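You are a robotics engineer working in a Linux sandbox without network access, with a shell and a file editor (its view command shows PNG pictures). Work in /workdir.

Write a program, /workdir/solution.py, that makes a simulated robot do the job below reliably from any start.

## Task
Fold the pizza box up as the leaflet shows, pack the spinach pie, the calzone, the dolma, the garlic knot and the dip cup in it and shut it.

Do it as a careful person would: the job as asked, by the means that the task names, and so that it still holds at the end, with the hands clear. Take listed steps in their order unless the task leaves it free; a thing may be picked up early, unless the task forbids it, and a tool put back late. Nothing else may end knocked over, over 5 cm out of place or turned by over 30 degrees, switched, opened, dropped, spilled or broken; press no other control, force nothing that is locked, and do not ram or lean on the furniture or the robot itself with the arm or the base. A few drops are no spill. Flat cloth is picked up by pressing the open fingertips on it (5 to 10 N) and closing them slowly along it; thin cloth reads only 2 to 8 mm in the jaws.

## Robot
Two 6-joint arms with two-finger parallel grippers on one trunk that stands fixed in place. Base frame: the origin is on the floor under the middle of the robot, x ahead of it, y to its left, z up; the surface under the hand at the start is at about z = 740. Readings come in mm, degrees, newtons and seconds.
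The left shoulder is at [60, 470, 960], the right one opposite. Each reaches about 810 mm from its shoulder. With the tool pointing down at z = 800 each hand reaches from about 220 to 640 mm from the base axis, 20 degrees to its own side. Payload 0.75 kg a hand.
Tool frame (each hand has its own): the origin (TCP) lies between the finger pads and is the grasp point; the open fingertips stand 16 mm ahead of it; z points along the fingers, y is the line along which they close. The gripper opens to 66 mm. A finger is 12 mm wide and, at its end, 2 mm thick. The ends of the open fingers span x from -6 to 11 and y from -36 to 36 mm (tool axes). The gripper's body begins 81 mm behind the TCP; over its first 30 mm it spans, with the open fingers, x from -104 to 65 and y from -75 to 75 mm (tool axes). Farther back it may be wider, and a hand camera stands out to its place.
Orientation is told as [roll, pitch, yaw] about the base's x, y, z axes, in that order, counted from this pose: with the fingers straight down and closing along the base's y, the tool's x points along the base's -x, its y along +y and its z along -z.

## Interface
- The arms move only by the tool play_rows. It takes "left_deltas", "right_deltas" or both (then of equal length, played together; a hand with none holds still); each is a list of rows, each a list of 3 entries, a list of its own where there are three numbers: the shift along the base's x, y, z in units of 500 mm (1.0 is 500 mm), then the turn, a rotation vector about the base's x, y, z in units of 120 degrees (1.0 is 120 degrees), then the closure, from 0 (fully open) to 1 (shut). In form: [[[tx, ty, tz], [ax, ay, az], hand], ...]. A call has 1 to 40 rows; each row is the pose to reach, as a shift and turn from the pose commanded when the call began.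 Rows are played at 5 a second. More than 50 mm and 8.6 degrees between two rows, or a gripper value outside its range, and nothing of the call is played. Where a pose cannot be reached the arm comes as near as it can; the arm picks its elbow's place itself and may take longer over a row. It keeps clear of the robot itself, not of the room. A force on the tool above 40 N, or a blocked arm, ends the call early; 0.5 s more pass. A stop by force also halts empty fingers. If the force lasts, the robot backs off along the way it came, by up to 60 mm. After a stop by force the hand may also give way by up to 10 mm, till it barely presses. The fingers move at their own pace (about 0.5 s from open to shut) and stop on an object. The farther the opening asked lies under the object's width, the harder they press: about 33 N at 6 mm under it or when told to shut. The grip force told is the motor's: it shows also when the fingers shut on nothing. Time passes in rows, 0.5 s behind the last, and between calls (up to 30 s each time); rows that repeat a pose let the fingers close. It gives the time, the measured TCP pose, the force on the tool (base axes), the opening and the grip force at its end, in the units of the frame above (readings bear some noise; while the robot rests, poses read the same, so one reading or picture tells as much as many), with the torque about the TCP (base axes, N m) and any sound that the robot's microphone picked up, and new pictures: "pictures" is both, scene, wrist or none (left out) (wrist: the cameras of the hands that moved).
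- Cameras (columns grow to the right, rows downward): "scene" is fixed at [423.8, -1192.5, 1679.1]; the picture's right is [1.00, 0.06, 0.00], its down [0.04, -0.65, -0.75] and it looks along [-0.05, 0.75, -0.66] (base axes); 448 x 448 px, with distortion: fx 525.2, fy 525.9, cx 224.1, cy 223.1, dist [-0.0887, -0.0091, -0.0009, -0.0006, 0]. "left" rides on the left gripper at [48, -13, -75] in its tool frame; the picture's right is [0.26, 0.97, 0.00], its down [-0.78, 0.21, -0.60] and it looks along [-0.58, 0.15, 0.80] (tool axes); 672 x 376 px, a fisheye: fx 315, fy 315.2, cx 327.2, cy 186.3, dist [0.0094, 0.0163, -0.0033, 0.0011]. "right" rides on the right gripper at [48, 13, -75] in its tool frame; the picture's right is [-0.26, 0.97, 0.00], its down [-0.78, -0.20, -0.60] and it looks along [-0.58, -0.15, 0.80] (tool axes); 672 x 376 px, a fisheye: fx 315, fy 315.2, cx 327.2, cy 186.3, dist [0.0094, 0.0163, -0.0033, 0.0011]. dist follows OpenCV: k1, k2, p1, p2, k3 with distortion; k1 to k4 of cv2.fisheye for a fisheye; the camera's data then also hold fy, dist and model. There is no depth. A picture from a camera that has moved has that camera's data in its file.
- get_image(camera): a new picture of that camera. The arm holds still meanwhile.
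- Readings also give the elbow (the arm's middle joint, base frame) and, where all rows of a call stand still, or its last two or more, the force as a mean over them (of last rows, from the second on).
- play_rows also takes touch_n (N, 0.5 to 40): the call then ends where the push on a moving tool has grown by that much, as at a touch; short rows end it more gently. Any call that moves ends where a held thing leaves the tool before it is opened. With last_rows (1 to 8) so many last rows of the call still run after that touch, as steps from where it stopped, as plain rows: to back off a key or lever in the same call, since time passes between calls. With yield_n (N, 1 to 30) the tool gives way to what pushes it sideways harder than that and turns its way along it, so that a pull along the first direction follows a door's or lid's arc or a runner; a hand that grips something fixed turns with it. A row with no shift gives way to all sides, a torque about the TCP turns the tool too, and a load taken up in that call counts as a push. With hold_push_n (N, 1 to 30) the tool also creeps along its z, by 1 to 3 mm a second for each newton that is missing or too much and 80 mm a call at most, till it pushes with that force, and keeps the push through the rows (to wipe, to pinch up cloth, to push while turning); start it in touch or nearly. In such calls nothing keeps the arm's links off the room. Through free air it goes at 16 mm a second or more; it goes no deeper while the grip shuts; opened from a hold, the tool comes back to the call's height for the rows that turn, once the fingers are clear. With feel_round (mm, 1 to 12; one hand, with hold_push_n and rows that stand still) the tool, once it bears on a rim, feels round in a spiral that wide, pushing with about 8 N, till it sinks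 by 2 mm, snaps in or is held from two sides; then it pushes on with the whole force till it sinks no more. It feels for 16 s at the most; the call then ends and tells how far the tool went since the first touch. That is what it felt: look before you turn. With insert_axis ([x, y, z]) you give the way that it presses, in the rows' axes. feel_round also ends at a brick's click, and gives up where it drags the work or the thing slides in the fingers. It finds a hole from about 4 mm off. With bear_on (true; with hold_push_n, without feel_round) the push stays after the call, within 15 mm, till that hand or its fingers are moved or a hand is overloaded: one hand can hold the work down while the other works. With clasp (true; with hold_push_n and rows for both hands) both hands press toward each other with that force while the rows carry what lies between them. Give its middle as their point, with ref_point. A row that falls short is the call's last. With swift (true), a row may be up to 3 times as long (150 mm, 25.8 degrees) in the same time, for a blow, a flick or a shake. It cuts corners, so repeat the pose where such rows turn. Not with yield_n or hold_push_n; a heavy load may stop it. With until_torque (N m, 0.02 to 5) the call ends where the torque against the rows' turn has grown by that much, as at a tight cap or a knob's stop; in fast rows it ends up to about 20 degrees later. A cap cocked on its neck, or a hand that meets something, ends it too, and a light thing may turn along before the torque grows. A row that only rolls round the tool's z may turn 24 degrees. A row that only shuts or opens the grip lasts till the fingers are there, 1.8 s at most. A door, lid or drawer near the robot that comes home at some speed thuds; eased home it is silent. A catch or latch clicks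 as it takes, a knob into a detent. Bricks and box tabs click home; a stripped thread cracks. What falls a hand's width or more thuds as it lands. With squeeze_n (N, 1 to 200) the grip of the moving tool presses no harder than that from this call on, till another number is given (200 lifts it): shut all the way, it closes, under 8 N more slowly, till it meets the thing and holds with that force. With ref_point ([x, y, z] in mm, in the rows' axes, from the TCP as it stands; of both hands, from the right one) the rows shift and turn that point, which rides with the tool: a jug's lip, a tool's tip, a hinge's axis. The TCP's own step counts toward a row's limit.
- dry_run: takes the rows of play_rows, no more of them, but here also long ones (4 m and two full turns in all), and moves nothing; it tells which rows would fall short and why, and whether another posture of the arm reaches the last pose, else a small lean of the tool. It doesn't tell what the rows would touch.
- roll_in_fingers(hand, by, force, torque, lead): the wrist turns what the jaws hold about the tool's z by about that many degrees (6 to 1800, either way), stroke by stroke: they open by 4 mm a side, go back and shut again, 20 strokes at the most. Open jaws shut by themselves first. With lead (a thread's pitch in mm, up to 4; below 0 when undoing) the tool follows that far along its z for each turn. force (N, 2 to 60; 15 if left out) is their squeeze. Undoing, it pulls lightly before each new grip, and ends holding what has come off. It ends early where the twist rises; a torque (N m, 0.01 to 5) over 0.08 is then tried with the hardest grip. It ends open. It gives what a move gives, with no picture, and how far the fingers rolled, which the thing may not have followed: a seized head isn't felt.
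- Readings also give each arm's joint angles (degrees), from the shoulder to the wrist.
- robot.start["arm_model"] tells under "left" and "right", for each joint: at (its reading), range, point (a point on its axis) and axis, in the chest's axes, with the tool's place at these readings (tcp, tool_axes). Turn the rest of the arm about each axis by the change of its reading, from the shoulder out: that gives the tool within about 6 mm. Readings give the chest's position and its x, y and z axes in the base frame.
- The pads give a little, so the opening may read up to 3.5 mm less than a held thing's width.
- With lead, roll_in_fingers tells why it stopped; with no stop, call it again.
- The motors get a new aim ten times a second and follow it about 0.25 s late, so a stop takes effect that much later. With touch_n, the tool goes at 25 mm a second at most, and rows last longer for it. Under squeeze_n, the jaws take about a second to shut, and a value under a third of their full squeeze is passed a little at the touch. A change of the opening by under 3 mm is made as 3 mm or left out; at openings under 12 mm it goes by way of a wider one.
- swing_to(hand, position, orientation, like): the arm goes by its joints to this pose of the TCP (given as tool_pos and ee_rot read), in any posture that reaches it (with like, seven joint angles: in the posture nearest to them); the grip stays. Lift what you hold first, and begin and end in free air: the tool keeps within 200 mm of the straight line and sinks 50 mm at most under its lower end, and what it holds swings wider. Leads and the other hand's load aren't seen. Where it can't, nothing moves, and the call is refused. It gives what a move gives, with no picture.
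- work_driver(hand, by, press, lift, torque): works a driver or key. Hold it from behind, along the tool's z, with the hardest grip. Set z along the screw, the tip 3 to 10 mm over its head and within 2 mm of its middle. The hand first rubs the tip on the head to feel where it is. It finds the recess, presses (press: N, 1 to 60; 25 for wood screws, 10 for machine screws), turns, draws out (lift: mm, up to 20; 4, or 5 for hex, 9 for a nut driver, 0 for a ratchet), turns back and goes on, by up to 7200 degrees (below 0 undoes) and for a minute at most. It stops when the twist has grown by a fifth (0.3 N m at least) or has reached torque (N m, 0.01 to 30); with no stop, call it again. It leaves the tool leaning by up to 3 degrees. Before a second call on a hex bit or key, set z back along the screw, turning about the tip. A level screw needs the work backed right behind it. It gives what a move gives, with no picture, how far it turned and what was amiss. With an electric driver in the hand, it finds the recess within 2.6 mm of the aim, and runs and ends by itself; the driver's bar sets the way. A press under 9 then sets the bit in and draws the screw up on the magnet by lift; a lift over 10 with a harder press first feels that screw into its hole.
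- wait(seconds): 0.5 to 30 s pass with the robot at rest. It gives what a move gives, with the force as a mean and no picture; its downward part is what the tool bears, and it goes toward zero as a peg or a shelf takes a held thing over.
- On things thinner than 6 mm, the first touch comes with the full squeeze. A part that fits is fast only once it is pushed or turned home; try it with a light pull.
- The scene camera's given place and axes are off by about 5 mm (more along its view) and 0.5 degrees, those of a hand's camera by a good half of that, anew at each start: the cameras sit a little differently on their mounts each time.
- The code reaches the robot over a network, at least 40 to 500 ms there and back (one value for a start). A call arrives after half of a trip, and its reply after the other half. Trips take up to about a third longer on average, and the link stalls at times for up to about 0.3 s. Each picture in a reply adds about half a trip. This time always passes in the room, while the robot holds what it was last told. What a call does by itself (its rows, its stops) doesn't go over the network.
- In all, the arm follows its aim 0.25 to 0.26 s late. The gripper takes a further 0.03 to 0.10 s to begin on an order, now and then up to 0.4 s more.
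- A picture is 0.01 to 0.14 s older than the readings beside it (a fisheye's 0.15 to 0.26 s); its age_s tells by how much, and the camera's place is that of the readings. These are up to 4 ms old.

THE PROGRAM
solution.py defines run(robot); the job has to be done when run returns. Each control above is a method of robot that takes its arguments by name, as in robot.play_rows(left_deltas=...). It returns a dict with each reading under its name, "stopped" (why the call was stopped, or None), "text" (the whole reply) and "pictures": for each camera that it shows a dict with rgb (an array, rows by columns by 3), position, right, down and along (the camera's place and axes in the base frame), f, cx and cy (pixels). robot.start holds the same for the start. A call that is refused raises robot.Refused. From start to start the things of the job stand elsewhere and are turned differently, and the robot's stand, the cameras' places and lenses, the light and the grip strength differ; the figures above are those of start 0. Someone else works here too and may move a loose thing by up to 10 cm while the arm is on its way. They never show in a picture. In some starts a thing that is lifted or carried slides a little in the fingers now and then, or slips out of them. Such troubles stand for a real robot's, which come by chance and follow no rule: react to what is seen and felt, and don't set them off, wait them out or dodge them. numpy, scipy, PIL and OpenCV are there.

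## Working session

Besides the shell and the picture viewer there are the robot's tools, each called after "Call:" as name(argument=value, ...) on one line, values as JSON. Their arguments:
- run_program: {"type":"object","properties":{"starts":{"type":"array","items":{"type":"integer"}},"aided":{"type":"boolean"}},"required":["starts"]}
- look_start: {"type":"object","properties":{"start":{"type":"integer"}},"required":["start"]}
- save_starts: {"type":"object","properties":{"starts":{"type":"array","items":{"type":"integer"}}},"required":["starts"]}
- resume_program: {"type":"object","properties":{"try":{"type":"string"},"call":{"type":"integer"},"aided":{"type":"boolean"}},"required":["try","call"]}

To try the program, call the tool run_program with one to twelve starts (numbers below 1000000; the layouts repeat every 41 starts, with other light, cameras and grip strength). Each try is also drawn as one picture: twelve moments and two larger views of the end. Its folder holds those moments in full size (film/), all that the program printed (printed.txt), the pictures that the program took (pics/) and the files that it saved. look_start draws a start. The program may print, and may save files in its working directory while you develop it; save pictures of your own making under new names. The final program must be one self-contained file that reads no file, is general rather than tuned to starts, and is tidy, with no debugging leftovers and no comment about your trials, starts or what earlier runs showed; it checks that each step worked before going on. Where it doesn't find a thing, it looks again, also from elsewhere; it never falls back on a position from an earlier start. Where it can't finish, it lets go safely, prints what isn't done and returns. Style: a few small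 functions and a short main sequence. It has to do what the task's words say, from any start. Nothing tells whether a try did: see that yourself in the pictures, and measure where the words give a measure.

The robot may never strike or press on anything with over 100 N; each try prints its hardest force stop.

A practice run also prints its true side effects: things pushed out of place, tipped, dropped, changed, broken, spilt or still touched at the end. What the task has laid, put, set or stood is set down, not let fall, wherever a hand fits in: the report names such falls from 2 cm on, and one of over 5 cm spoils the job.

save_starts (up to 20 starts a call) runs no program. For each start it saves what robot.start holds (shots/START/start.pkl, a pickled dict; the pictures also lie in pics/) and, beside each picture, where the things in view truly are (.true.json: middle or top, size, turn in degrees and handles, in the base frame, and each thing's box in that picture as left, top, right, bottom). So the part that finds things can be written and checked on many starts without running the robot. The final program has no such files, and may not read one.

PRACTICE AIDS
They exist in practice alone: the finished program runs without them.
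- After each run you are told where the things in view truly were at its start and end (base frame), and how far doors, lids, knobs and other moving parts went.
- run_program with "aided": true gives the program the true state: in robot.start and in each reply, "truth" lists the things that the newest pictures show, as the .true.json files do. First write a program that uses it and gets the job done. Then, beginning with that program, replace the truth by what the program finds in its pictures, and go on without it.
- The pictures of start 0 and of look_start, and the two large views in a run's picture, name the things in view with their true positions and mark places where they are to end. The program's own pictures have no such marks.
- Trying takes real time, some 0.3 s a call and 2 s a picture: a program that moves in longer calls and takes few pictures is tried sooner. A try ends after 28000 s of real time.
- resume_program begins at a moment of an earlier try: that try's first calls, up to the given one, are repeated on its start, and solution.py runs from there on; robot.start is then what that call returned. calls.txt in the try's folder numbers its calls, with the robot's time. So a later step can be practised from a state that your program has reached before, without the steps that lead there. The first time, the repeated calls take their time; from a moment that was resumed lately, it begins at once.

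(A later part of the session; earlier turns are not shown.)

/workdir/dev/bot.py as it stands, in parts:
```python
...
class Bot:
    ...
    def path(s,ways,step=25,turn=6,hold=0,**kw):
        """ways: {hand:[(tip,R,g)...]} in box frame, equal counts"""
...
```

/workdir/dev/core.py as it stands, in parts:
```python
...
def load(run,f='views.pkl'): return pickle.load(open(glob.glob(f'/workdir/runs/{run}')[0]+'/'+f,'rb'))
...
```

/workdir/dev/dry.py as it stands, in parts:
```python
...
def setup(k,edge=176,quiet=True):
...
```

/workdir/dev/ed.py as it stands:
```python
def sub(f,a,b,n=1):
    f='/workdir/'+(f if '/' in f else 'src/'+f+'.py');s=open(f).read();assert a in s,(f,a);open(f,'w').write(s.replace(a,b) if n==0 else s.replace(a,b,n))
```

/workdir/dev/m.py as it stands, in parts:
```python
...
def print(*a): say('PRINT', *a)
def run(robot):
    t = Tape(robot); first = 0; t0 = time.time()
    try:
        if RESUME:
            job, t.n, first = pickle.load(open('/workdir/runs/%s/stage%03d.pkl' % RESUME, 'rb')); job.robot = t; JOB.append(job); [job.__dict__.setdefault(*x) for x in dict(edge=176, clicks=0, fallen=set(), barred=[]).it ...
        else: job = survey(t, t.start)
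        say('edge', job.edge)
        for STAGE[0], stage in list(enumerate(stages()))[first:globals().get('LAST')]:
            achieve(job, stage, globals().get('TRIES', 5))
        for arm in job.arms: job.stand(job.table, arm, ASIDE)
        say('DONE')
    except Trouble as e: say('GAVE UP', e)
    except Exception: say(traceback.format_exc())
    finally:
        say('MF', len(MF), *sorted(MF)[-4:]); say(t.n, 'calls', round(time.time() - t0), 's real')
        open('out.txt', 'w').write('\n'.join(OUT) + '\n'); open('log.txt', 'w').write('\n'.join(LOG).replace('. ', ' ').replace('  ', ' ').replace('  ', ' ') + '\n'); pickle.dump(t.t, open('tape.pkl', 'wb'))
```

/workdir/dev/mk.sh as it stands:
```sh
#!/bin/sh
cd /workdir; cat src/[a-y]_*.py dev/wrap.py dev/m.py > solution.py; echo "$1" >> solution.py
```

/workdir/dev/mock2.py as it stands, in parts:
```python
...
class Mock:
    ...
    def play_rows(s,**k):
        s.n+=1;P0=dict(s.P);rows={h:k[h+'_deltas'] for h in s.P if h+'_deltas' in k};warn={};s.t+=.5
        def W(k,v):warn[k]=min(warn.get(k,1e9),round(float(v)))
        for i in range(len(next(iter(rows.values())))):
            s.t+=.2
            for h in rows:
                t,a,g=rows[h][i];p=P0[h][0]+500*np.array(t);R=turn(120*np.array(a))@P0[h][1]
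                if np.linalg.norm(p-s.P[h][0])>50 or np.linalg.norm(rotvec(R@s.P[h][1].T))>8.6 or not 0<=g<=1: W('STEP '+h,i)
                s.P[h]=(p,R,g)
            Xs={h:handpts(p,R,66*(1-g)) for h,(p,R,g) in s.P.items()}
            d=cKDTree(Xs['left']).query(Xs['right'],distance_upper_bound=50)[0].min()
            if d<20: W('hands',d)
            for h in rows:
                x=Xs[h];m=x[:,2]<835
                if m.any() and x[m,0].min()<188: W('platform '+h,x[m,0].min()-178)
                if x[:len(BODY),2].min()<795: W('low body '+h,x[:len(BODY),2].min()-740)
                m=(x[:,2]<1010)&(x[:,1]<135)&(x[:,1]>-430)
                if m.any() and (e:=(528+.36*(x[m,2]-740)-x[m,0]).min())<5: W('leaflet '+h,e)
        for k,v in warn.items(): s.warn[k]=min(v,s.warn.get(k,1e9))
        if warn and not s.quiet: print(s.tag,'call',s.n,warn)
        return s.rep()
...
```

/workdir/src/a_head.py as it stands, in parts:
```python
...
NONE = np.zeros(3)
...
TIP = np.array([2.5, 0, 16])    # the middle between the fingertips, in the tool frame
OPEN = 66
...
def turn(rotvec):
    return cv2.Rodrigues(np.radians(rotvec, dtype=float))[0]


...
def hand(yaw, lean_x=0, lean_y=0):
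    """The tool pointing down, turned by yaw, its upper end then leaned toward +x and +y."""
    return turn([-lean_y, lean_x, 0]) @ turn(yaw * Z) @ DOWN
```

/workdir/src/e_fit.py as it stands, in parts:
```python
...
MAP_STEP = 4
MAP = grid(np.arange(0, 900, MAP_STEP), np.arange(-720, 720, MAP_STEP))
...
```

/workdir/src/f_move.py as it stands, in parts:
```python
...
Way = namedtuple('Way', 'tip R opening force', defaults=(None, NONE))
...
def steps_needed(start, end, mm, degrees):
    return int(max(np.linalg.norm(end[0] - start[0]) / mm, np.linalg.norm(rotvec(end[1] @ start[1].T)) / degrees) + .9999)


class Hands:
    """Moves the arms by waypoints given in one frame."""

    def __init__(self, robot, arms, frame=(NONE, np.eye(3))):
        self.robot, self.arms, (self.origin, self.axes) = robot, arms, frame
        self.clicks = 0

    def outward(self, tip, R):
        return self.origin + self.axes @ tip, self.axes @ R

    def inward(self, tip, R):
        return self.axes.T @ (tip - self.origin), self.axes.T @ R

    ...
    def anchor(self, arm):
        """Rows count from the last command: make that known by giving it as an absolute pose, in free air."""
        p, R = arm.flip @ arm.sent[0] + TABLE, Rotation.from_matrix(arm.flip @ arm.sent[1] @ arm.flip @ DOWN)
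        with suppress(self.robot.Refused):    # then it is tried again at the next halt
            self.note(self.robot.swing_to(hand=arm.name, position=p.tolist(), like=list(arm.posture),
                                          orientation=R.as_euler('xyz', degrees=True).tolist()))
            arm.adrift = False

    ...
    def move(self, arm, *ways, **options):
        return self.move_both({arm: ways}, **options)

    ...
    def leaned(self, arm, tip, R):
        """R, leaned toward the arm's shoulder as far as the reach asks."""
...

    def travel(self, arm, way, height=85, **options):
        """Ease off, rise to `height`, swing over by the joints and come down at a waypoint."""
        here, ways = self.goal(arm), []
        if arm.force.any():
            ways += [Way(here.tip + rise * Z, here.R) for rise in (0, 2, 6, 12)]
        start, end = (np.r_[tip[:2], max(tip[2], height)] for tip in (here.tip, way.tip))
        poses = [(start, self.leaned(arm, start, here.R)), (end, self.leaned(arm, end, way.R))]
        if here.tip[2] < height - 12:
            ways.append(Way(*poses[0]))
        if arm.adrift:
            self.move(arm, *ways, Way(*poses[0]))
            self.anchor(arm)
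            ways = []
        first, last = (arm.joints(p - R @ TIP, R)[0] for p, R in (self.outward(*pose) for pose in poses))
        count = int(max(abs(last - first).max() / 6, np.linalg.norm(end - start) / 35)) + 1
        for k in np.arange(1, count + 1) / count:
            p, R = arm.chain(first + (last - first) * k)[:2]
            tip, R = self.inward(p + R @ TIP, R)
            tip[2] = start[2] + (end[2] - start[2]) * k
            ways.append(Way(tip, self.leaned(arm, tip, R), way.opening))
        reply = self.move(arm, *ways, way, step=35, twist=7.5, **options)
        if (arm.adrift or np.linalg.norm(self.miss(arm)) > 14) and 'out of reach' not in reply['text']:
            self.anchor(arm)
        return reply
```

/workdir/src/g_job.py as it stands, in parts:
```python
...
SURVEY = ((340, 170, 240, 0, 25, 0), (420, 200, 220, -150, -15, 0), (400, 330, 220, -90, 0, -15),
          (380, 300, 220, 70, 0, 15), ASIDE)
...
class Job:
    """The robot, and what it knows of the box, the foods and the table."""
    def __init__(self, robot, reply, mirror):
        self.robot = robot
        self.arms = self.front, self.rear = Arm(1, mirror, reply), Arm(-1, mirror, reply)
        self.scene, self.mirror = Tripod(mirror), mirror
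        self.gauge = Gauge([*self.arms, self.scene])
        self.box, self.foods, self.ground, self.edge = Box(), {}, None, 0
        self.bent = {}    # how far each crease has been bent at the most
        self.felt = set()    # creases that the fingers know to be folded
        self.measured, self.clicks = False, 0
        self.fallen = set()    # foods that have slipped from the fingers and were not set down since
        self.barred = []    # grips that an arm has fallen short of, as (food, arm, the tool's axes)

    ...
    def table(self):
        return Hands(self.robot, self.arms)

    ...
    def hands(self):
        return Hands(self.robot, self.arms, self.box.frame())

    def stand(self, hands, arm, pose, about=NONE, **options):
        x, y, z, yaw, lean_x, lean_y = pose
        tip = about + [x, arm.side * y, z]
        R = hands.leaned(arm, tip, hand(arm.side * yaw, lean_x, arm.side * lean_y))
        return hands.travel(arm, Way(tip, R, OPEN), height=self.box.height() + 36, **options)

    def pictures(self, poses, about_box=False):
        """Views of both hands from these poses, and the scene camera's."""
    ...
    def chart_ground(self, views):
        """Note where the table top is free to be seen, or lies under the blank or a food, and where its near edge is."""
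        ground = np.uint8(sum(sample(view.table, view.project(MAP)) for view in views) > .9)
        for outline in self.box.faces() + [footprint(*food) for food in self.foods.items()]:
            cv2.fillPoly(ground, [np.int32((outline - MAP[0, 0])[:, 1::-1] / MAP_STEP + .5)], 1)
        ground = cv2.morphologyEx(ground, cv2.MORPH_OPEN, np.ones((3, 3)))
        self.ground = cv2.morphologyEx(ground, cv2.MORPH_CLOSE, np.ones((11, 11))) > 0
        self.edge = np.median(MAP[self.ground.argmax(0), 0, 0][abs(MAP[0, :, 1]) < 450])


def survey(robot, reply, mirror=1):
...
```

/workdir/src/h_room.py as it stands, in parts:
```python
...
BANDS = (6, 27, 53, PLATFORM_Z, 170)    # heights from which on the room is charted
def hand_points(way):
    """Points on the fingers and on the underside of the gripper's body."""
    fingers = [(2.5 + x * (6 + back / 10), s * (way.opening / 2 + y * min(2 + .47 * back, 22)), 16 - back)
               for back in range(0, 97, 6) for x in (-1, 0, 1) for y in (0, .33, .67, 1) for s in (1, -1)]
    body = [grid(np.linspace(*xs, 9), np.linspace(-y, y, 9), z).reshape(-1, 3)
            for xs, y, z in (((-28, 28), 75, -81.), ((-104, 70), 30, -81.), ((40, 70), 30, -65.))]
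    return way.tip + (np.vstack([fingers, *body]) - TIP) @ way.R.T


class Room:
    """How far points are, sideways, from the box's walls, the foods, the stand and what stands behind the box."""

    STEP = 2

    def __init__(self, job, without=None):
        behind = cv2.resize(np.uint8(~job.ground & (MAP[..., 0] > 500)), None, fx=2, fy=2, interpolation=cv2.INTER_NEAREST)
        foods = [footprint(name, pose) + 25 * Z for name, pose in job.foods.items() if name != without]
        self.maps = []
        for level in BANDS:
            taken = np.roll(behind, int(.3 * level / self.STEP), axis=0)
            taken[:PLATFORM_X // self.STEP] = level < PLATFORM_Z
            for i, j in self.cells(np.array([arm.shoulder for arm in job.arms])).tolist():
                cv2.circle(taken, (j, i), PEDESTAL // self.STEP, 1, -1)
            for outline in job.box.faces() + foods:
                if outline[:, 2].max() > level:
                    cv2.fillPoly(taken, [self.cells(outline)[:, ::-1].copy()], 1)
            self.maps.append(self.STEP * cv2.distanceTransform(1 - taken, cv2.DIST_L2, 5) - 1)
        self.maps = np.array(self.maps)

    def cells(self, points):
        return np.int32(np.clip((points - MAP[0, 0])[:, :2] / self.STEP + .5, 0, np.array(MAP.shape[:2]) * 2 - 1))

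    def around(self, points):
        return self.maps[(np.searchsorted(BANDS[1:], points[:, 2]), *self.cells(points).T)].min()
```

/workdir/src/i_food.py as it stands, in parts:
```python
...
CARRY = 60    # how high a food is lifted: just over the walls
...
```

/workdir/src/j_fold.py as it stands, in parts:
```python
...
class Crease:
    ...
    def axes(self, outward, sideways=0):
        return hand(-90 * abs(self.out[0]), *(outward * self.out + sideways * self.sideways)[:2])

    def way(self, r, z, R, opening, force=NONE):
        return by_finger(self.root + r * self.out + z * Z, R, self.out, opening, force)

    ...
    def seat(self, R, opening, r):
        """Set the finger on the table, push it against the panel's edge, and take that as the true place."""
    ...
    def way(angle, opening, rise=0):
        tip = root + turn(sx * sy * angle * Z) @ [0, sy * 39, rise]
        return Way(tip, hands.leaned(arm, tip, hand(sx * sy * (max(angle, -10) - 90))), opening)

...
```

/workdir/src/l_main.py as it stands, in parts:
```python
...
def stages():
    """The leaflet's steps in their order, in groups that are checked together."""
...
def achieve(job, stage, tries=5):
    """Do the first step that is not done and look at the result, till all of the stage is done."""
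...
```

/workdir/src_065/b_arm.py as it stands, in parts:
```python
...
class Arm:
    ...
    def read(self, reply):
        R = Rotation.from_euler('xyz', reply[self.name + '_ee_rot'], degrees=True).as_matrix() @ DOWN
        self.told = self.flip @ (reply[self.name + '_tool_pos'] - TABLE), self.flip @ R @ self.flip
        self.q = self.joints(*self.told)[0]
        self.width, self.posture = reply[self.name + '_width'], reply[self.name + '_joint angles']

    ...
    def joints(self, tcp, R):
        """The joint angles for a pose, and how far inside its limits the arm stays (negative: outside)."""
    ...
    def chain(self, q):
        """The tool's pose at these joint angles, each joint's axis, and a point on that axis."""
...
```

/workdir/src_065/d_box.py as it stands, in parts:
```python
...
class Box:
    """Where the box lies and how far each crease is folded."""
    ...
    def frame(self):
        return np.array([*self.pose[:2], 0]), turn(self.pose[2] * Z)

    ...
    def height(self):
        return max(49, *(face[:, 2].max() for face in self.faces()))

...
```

View /workdir/dev/v.png

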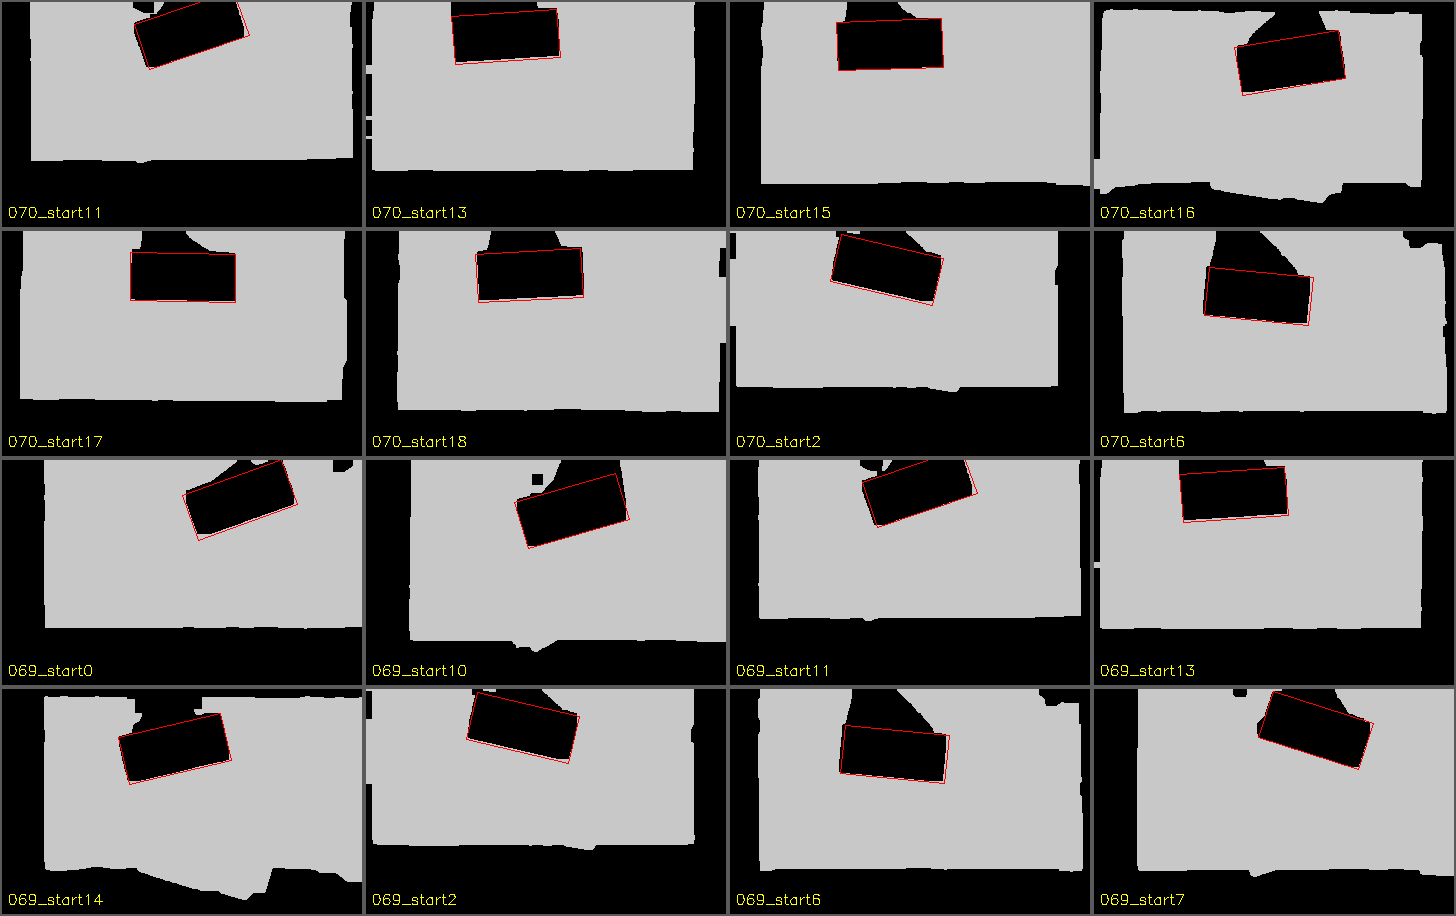

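```bash
cd /workdir; python3 - <<'P'
import sys; sys.path.insert(0,'dev')
from ed import sub
sub('f_move','''    def __init__(self, robot, arms, frame=(NONE, np.eye(3))):
        self.robot, self.arms, (self.origin, self.axes) = robot, arms, frame
''','''    def __init__(self, job, frame=(NONE, np.eye(3))):
        self.robot, self.arms, self.backdrop, (self.origin, self.axes) = job.robot, job.arms, job.backdrop, frame
''')
sub('f_move','''    def travel(self, arm, way, height=85, **options):
''','''    def is_clear(self, way):
        """Whether the open hand at a waypoint keeps off what stands behind the box."""
        return self.backdrop.around(hand_points(Way(*self.outward(way.tip, way.R), OPEN))) > 20

    def held_back(self, arm, tip, R, limit):
        """A waypoint within reach, and no further from the robot than x = `limit`."""
        tip = tip - max(self.outward(tip, R)[0][0] - limit, 0) * self.axes[0]
        return Way(tip, self.leaned(arm, tip, R))

    def swing(self, arm, start, end, limit):
        """Waypoints of a swing by the joints, at an even climb, that goes no further out than x = `limit`."""
        start, end = (self.held_back(arm, way.tip, way.R, limit) for way in (start, end))
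        first, last = (arm.joints(p - R @ TIP, R)[0] for p, R in (self.outward(*way[:2]) for way in (start, end)))
        count, ways = int(max(abs(last - first).max() / 6, np.linalg.norm(end.tip - start.tip) / 35)) + 1, [start]
        for k in np.arange(1, count + 1) / count:
            p, R = arm.chain(first + (last - first) * k)[:2]
            tip, R = self.inward(p + R @ TIP, R)
            tip[2] = start.tip[2] + (end.tip[2] - start.tip[2]) * k
            ways.append(self.held_back(arm, tip, R, limit))
        return ways

    def travel(self, arm, way, height=85, **options):
''')
s=open('src/f_move.py').read()
a=s.index("        start, end = (np.r_[tip[:2], max(tip[2], height)]"); b=s.index("        reply = self.move(arm, *ways, way, step=35")
s=s[:a]+'''        start, end = (self.held_back(arm, np.r_[w.tip[:2], max(w.tip[2], height)], w.R, np.inf) for w in (here, way))
        if here.tip[2] < height - 12:
            ways.append(start)
        if arm.adrift:
            self.move(arm, *ways, start)
            self.anchor(arm)
            ways = []
        for limit in range(750, 340, -25):
            swing = self.swing(arm, start, end, limit)
            if height < CARRY or all(map(self.is_clear, swing)):
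                break
        for step in [*swing, end]:
            if steps_needed((ways or [here])[-1], step, 1, 1) > 1:
                ways.append(step._replace(opening=way.opening))
'''+s[b:]
open('src/f_move.py','w').write(s)
sub('f_move',"""Ease off, rise to `height`, swing over by the joints and come down at a waypoint.""","Ease off, rise to `height`, swing over, clear of the backdrop, and come down at a waypoint.")
sub('g_job',"Hands(self.robot, self.arms)","Hands(self)")
sub('g_job',"Hands(self.robot, self.arms, self.box.frame())","Hands(self, self.box.frame())")
sub('g_job',"self.box, self.foods, self.ground, self.edge = Box(), {}, None, 0","self.box, self.foods = Box(), {}\n        self.ground, self.edge = np.ones(MAP.shape[:2], bool), 0\n        self.backdrop = Backdrop(self.ground)")
sub('g_job',"[abs(MAP[0, :, 1]) < 450])\n","[abs(MAP[0, :, 1]) < 450])\n        self.backdrop = Backdrop(self.ground)\n")
sub('g_job','''        tip = about + [x, arm.side * y, z]
        R = hands.leaned(arm, tip, hand(arm.side * yaw, lean_x, arm.side * lean_y))
        return hands.travel(arm, Way(tip, R, OPEN), height=self.box.height() + 36, **options)
''','''        tip, R = about + [x, arm.side * y, z], hand(arm.side * yaw, lean_x, arm.side * lean_y)
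        for limit in range(650, 340, -15):
            if hands.is_clear(way := hands.held_back(arm, tip, R, limit)):
                break
        return hands.travel(arm, way._replace(opening=OPEN), height=self.box.height() + 36, **options)
''')
sub('h_room','''    """Points on the fingers and on the underside of the gripper's body."""''','''    """Points on the fingers, on the underside of the gripper's body and on the wrist."""''')
sub('h_room',"((40, 70), 30, -65.))]","((40, 70), 30, -65.), ((-35, 35), 35, -200.))]")
sub('h_room','''class Room:
    """How far points are, sideways, from the box's walls, the foods, the stand and what stands behind the box."""
''','''class Backdrop:
    """How far points are from what hides the far part of the table. That is taken to lean back like the leaflet."""

    def __init__(self, ground):
        self.map = MAP_STEP * cv2.distanceTransform(np.uint8(ground | (MAP[..., 0] < 500)), cv2.DIST_L2, 5).clip(0, 99) - 8

    def around(self, points):
        cells = (points - MAP[0, 0] - .33 * points[:, 2:] * X)[:, :2] / MAP_STEP + .5
        return self.map[tuple(np.int32(np.clip(cells, 0, np.array(self.map.shape) - 1)).T)].min()


class Room:
    """How far points are, sideways, from the box's walls, the foods, the robot's stand and the backdrop."""
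''')
sub('h_room','''        behind = cv2.resize(np.uint8(~job.ground & (MAP[..., 0] > 500)), None, fx=2, fy=2, interpolation=cv2.INTER_NEAREST)
''','')
sub('h_room',"        self.maps = []\n","        self.backdrop, self.maps = job.backdrop, []\n")
sub('h_room',"taken = np.roll(behind, int(.3 * level / self.STEP), axis=0)","taken = np.zeros(2 * np.array(MAP.shape[:2]), np.uint8)")
sub('h_room',"        return self.maps[(np.searchsorted(BANDS[1:], points[:, 2]), *self.cells(points).T)].min()","        bands = np.searchsorted(BANDS[1:], points[:, 2])\n        return min(self.maps[(bands, *self.cells(points).T)].min(), self.backdrop.around(points))")
sub('dev/m.py',"[job.__dict__.setdefault(*x)","job.backdrop = Backdrop(job.ground); [job.__dict__.setdefault(*x)")
P
sed -n '/def travel/,$p' src/f_move.py; cat dev/maps.py | head -20
```

```text
    def travel(self, arm, way, height=85, **options):
        """Ease off, rise to `height`, swing over, clear of the backdrop, and come down at a waypoint."""
        here, ways = self.goal(arm), []
        if arm.force.any():
            ways += [Way(here.tip + rise * Z, here.R) for rise in (0, 2, 6, 12)]
        start, end = (self.held_back(arm, np.r_[w.tip[:2], max(w.tip[2], height)], w.R, np.inf) for w in (here, way))
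        if here.tip[2] < height - 12:
            ways.append(start)
        if arm.adrift:
            self.move(arm, *ways, start)
            self.anchor(arm)
            ways = []
        for limit in range(750, 340, -25):
            swing = self.swing(arm, start, end, limit)
            if height < CARRY or all(map(self.is_clear, swing)):
                break
        for step in [*swing, end]:
            if steps_needed((ways or [here])[-1], step, 1, 1) > 1:
                ways.append(step._replace(opening=way.opening))
        reply = self.move(arm, *ways, way, step=35, twist=7.5, **options)
        if (arm.adrift or np.linalg.norm(self.miss(arm)) > 14) and 'out of reach' not in reply['text']:
            self.anchor(arm)
        return reply


from geo import *
def truth(s):
    T={}
    for c in ['scene','left','right']:
        for t in json.load(open(f'../shots/{s}/pics/000_{c}.true.json'))['things']: T.setdefault(t['name'],t)
    return T
if __name__=='__main__':
  S=4.;xs=np.arange(900,50,-S);ys=np.arange(700,-700,-S)
  G=np.stack(np.broadcast_arrays(xs[:,None],ys[None,:],741.),-1)
  ims=[]
  for s in range(40):
    d=pickle.load(open(f'../shots/{s}/start.pkl','rb'));c=d['pictures']['scene']
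    uv=project(c,G).astype(np.float32)
    im=cv2.remap(c['rgb'],uv[...,0],uv[...,1],cv2.INTER_LINEAR)
    px=lambda p:(int((700-p[1])/S),int((900-p[0])/S))
    for x in (200,400,600): cv2.line(im,px((x,700)),px((x,-700)),(255,0,0),1)
    cv2.line(im,px((900,0)),px((0,0)),(255,0,0),1)
    for n,t in truth(s).items():
        if n in('pizza box','spinach pie','calzone','dolma','garlic knot','dip cup'): cv2.circle(im,px(t['centre']),2,(255,0,255),-1)
    cv2.putText(im,str(s),(3,15),0,.5,(255,255,0),2)
```

```bash
cd /workdir/dev; cat > dry2.py <<'P'
from dry import *
def dry2(d):
    k=int(d.split('start')[-1]);m,j0,log=setup(k%41)
    old,n,st=pickle.load(open(sorted(glob.glob(d+'/stage*.pkl'))[0],'rb'))
    job=Job(m,m.start,old.mirror);job.box=old.box;job.foods=old.foods;job.ground=old.ground
    job.edge=np.median(MAP[job.ground.argmax(0),0,0][abs(MAP[0,:,1])<450]);job.pictures(SURVEY);job.backdrop=Backdrop(job.ground);m.warn={}
    m.leaf=next(x for row in pickle.load(open(d+'/tape.pkl','rb')) for x in row[-1].get('truth',[]) if x['name']=='leaflet');out=[];t=time.time()
    for s in sum(stages(),[]):
        try: achieve(job,[s],2)
        except Trouble as e: out.append('GAVE UP %s'%e);break
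        w={a:b for a,b in m.warn.items() if a[:4] in('leaf','STEP') or ('pack' in s.what or 'bring' in s.what) and b<12};m.warn={}
        if w: out.append(f'{s.what[:18]}:{w}')
    print(k,m.n,round(time.time()-t),*log,'\n   ',*out)
for d in sys.argv[1:]: dry2(d)
P
python3 - <<'P'
s=open('mock2.py').read()
a=s.index("                m=(x[:,2]<1010)");b=s.index("        for k,v in warn.items()")
s=s[:a]+'''                if L:=getattr(s,'leaf',0):
                    u=(x-[*L['centre'][:2],740])@turn(L['yaw']*Z);e=np.maximum(np.maximum(abs(u[:,0])-210,(abs(u[:,1])-96.5*(1-u[:,2]/265))*.94),u[:,2]-265).min()
                    if e<12: W('leaflet '+h,e)
'''+s[b:]
open('mock2.py','w').write(s)
P
nproc; ls -d ../runs/070_* ../runs/069_start{0,7,10,14} ../runs/067_start{4,5,8,9,12,19} 2>/dev/null | xargs -P 4 -n 1 python3 dry2.py
```

```text
2
19 398 49 dolm:K0/22 garl:K10/42 dolm:K0/7 dip :F0/0 garl:K0/9 spin:F0/3 calz:F0/3 
   
12 398 51 spin:F30/48 dip :F0/37 dolm:K0/7 dip :F0/0 garl:K0/9 spin:F0/3 calz:F0/3 
   
5 410 52 spin:F0/31 calz:F0/40 garl:K0/26 dolm:K0/7 dip :F0/0 garl:K0/9 spin:F0/3 calz:F0/3 
   
4 423 55 spin:F0/37 dip :F0/38 calz:F0/42 dolm:K0/35 dolm:K0/7 dip :F0/0 garl:K0/9 spin:F0/4 calz:F0/4 
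   
9 413 38 spin:F0/30 dolm:K0/26 garl:K0/32 dolm:K0/7 dip :F20/14 garl:K0/9 spin:F0/4 calz:F0/3 
   
8 411 49 spin:F0/35 garl:K0/24 dip :F10/51 dolm:K20/16 dip :F0/0 garl:K0/9 spin:F0/3 calz:F0/4 
   
0 411 45 calz:F0/28 spin:F0/42 dip :F0/46 dolm:K0/7 dip :F0/0 garl:K0/9 spin:F0/3 calz:F0/3 
   
10 423 48 calz:F0/32 dolm:K12/56 spin:F0/43 dip :F0/47 dolm:K0/7 dip :F0/0 garl:K0/9 spin:F0/3 calz:F0/3 
   
14 410 46 spin:F0/29 dip :F10/44 calz:F0/43 dolm:K0/7 dip :F0/0 garl:K0/9 spin:F0/4 calz:F0/4 
    fold the far side :{'leaflet left': -12}
13 410 38 calz:F0/35 spin:F0/32 dolm:K0/33 dolm:K0/7 dip :F0/0 garl:K0/9 spin:F0/3 calz:F0/3 
   
11 399 44 spin:F0/28 calz:F0/39 dolm:K10/8 dip :F0/0 garl:K0/0 spin:F0/3 calz:F0/4 
   
7 423 46 spin:F0/32 dolm:K31/59 calz:F0/41 dip :F0/42 dolm:K0/8 dip :F0/0 garl:K0/9 spin:F0/3 calz:F0/3 
   
15 423 46 spin:F0/29 dip :F0/35 garl:K0/31 calz:F0/40 dolm:K0/7 dip :F0/0 garl:K0/9 spin:F0/4 calz:F0/4 
   
16 423 44 dip :F0/25 spin:F0/33 calz:F0/42 dolm:K0/28 dolm:K0/7 dip :F0/0 garl:K0/9 spin:F0/3 calz:F0/3 
    fold the far side :{'leaflet left': -1}
17 387 42 calz:F0/28 dolm:K0/8 dip :F0/1 garl:K0/9 spin:F0/3 calz:F0/4 
   
18 423 44 dolm:K0/24 calz:F10/42 spin:F0/39 dip :K10/45 dolm:K0/7 dip :K0/0 garl:K0/9 spin:F0/4 calz:F0/3 
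   
6 411 25 garl:F0/32 dolm:F0/41 calz:K20/50 dolm:F0/4 dip :K20/13 garl:F0/3 spin:K0/14 calz:K0/10 
    bring the blank wi:{'leaflet left': 11} fold the far wing :{'leaflet left': 1} pack the dip cup:{'hands': 11}
2 423 30 dolm:F0/24 garl:F0/34 spin:K0/24 dip :K0/34 dolm:F0/3 dip :K10/8 garl:F0/3 spin:K0/13 calz:K0/10 
    pack the dip cup:{'hands': 9}
```

```bash
cd /workdir; python3 - <<'P'
import sys; sys.path.insert(0,'dev')
from ed import sub
sub('j_fold',"def seat(self, R, opening, r):","def seat(self, R, opening, r, uplift=0):")
sub('j_fold',"-self.fold.push * self.out - 4.5 * Z), hold=2)","self.fold.push * (uplift * Z - self.out) - 4.5 * Z), hold=2)")
sub('j_fold',"self.seat(R, 60, L - 1)","self.seat(R, 60, L - 1, self.fold.uplift)")
P
cat dev/sl2.py; python3 dev/sl2.py 070 | cut -c1-200 | head -30; grep -c CARRYFAIL runs/06[5-9]*/out.txt runs/070*/out.txt | grep -v ':0'; grep -h CARRYFAIL runs/067*/out.txt
```

```text
import pickle,sys,glob,numpy as np
from scipy.spatial.transform import Rotation as Ro
for d in sorted(glob.glob('/workdir/runs/%s_*'%sys.argv[1])):
    t={n:r for n,k,r in pickle.load(open(d+'/tape.pkl','rb'))}; o=[]
    for l in open(d+'/out.txt'):
        w=l.split()
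        if len(w)>2 and w[1] in('carry','CARRYFAIL'):
            n=int(w[0]); side='left' if ' l cost' in l else 'right'; seq=[]
            for m in range(n-7,n+1):
                r=t[m]; f=[x for x in r.get('truth',[]) if x['name'].startswith(w[2])]
                if f and 'time' in r and 3<r[side+'_gripper_force']<8 and r[side+'_width']>15:
                    seq.append((r[side+'_tool_pos'][2]-f[0]['centre'][2],f[0]['tilt'],r[side+'_width']))
            if seq:
                s=np.array(seq); dz=s[:,0]-s[0,0]
                if w[1]!='carry' or abs(dz).max()>3.5 or s[:,1].max()>14: o.append('%d %s%s dz%s tilt%s w%s'%(n,w[2][:3],'!'*(w[1]!='carry'),dz.round().astype(int).tolist(),s[:,1].astype(int).tolist(),s[:,2].round().astype(int).tolist()))
                else: o.append('.')
    print(d.split('/')[-1],*o)
070_start11 . . . . . . .
070_start13 . . . . . .
070_start15 . . . . . . 503 spi dz[0, 4, 4, 4] tilt[0, 2, 2, 0] w[38, 38, 38, 38] .
070_start16 . . . . . . . . .
070_start17 . . . . .
070_start18 . . . . . . . .
070_start2 . . . . . . . . .
070_start6 . . 76 cal dz[0, 4, 4, 4] tilt[0, 1, 1, 1] w[40, 40, 40, 40] . . . .
runs/065_start19/out.txt:1
runs/065_start6/out.txt:5
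runs/065_start7/out.txt:1
runs/067_start19/out.txt:1
runs/067_start4/out.txt:1
runs/067_start7/out.txt:2
runs/067_start9/out.txt:2
326 CARRYFAIL dolma r cost 6 [436 -12 270.] w 0.0
407 CARRYFAIL calzo l cost 5 [355 60 180.] w 29.9
461 CARRYFAIL calzo l cost 0 [360 64 -1.] w 18.4
488 CARRYFAIL calzo l cost 1 [359 64 -1.] w 16.7
36 CARRYFAIL dolma r cost 26 [ 400 -384 0.] w 4.7
59 CARRYFAIL dolma r cost 24 [ 400 -384 0.] w 0.0
```

```bash
cd /workdir; sh dev/mk.sh ""; cp -r src src_071
```

```text
(no output)
```

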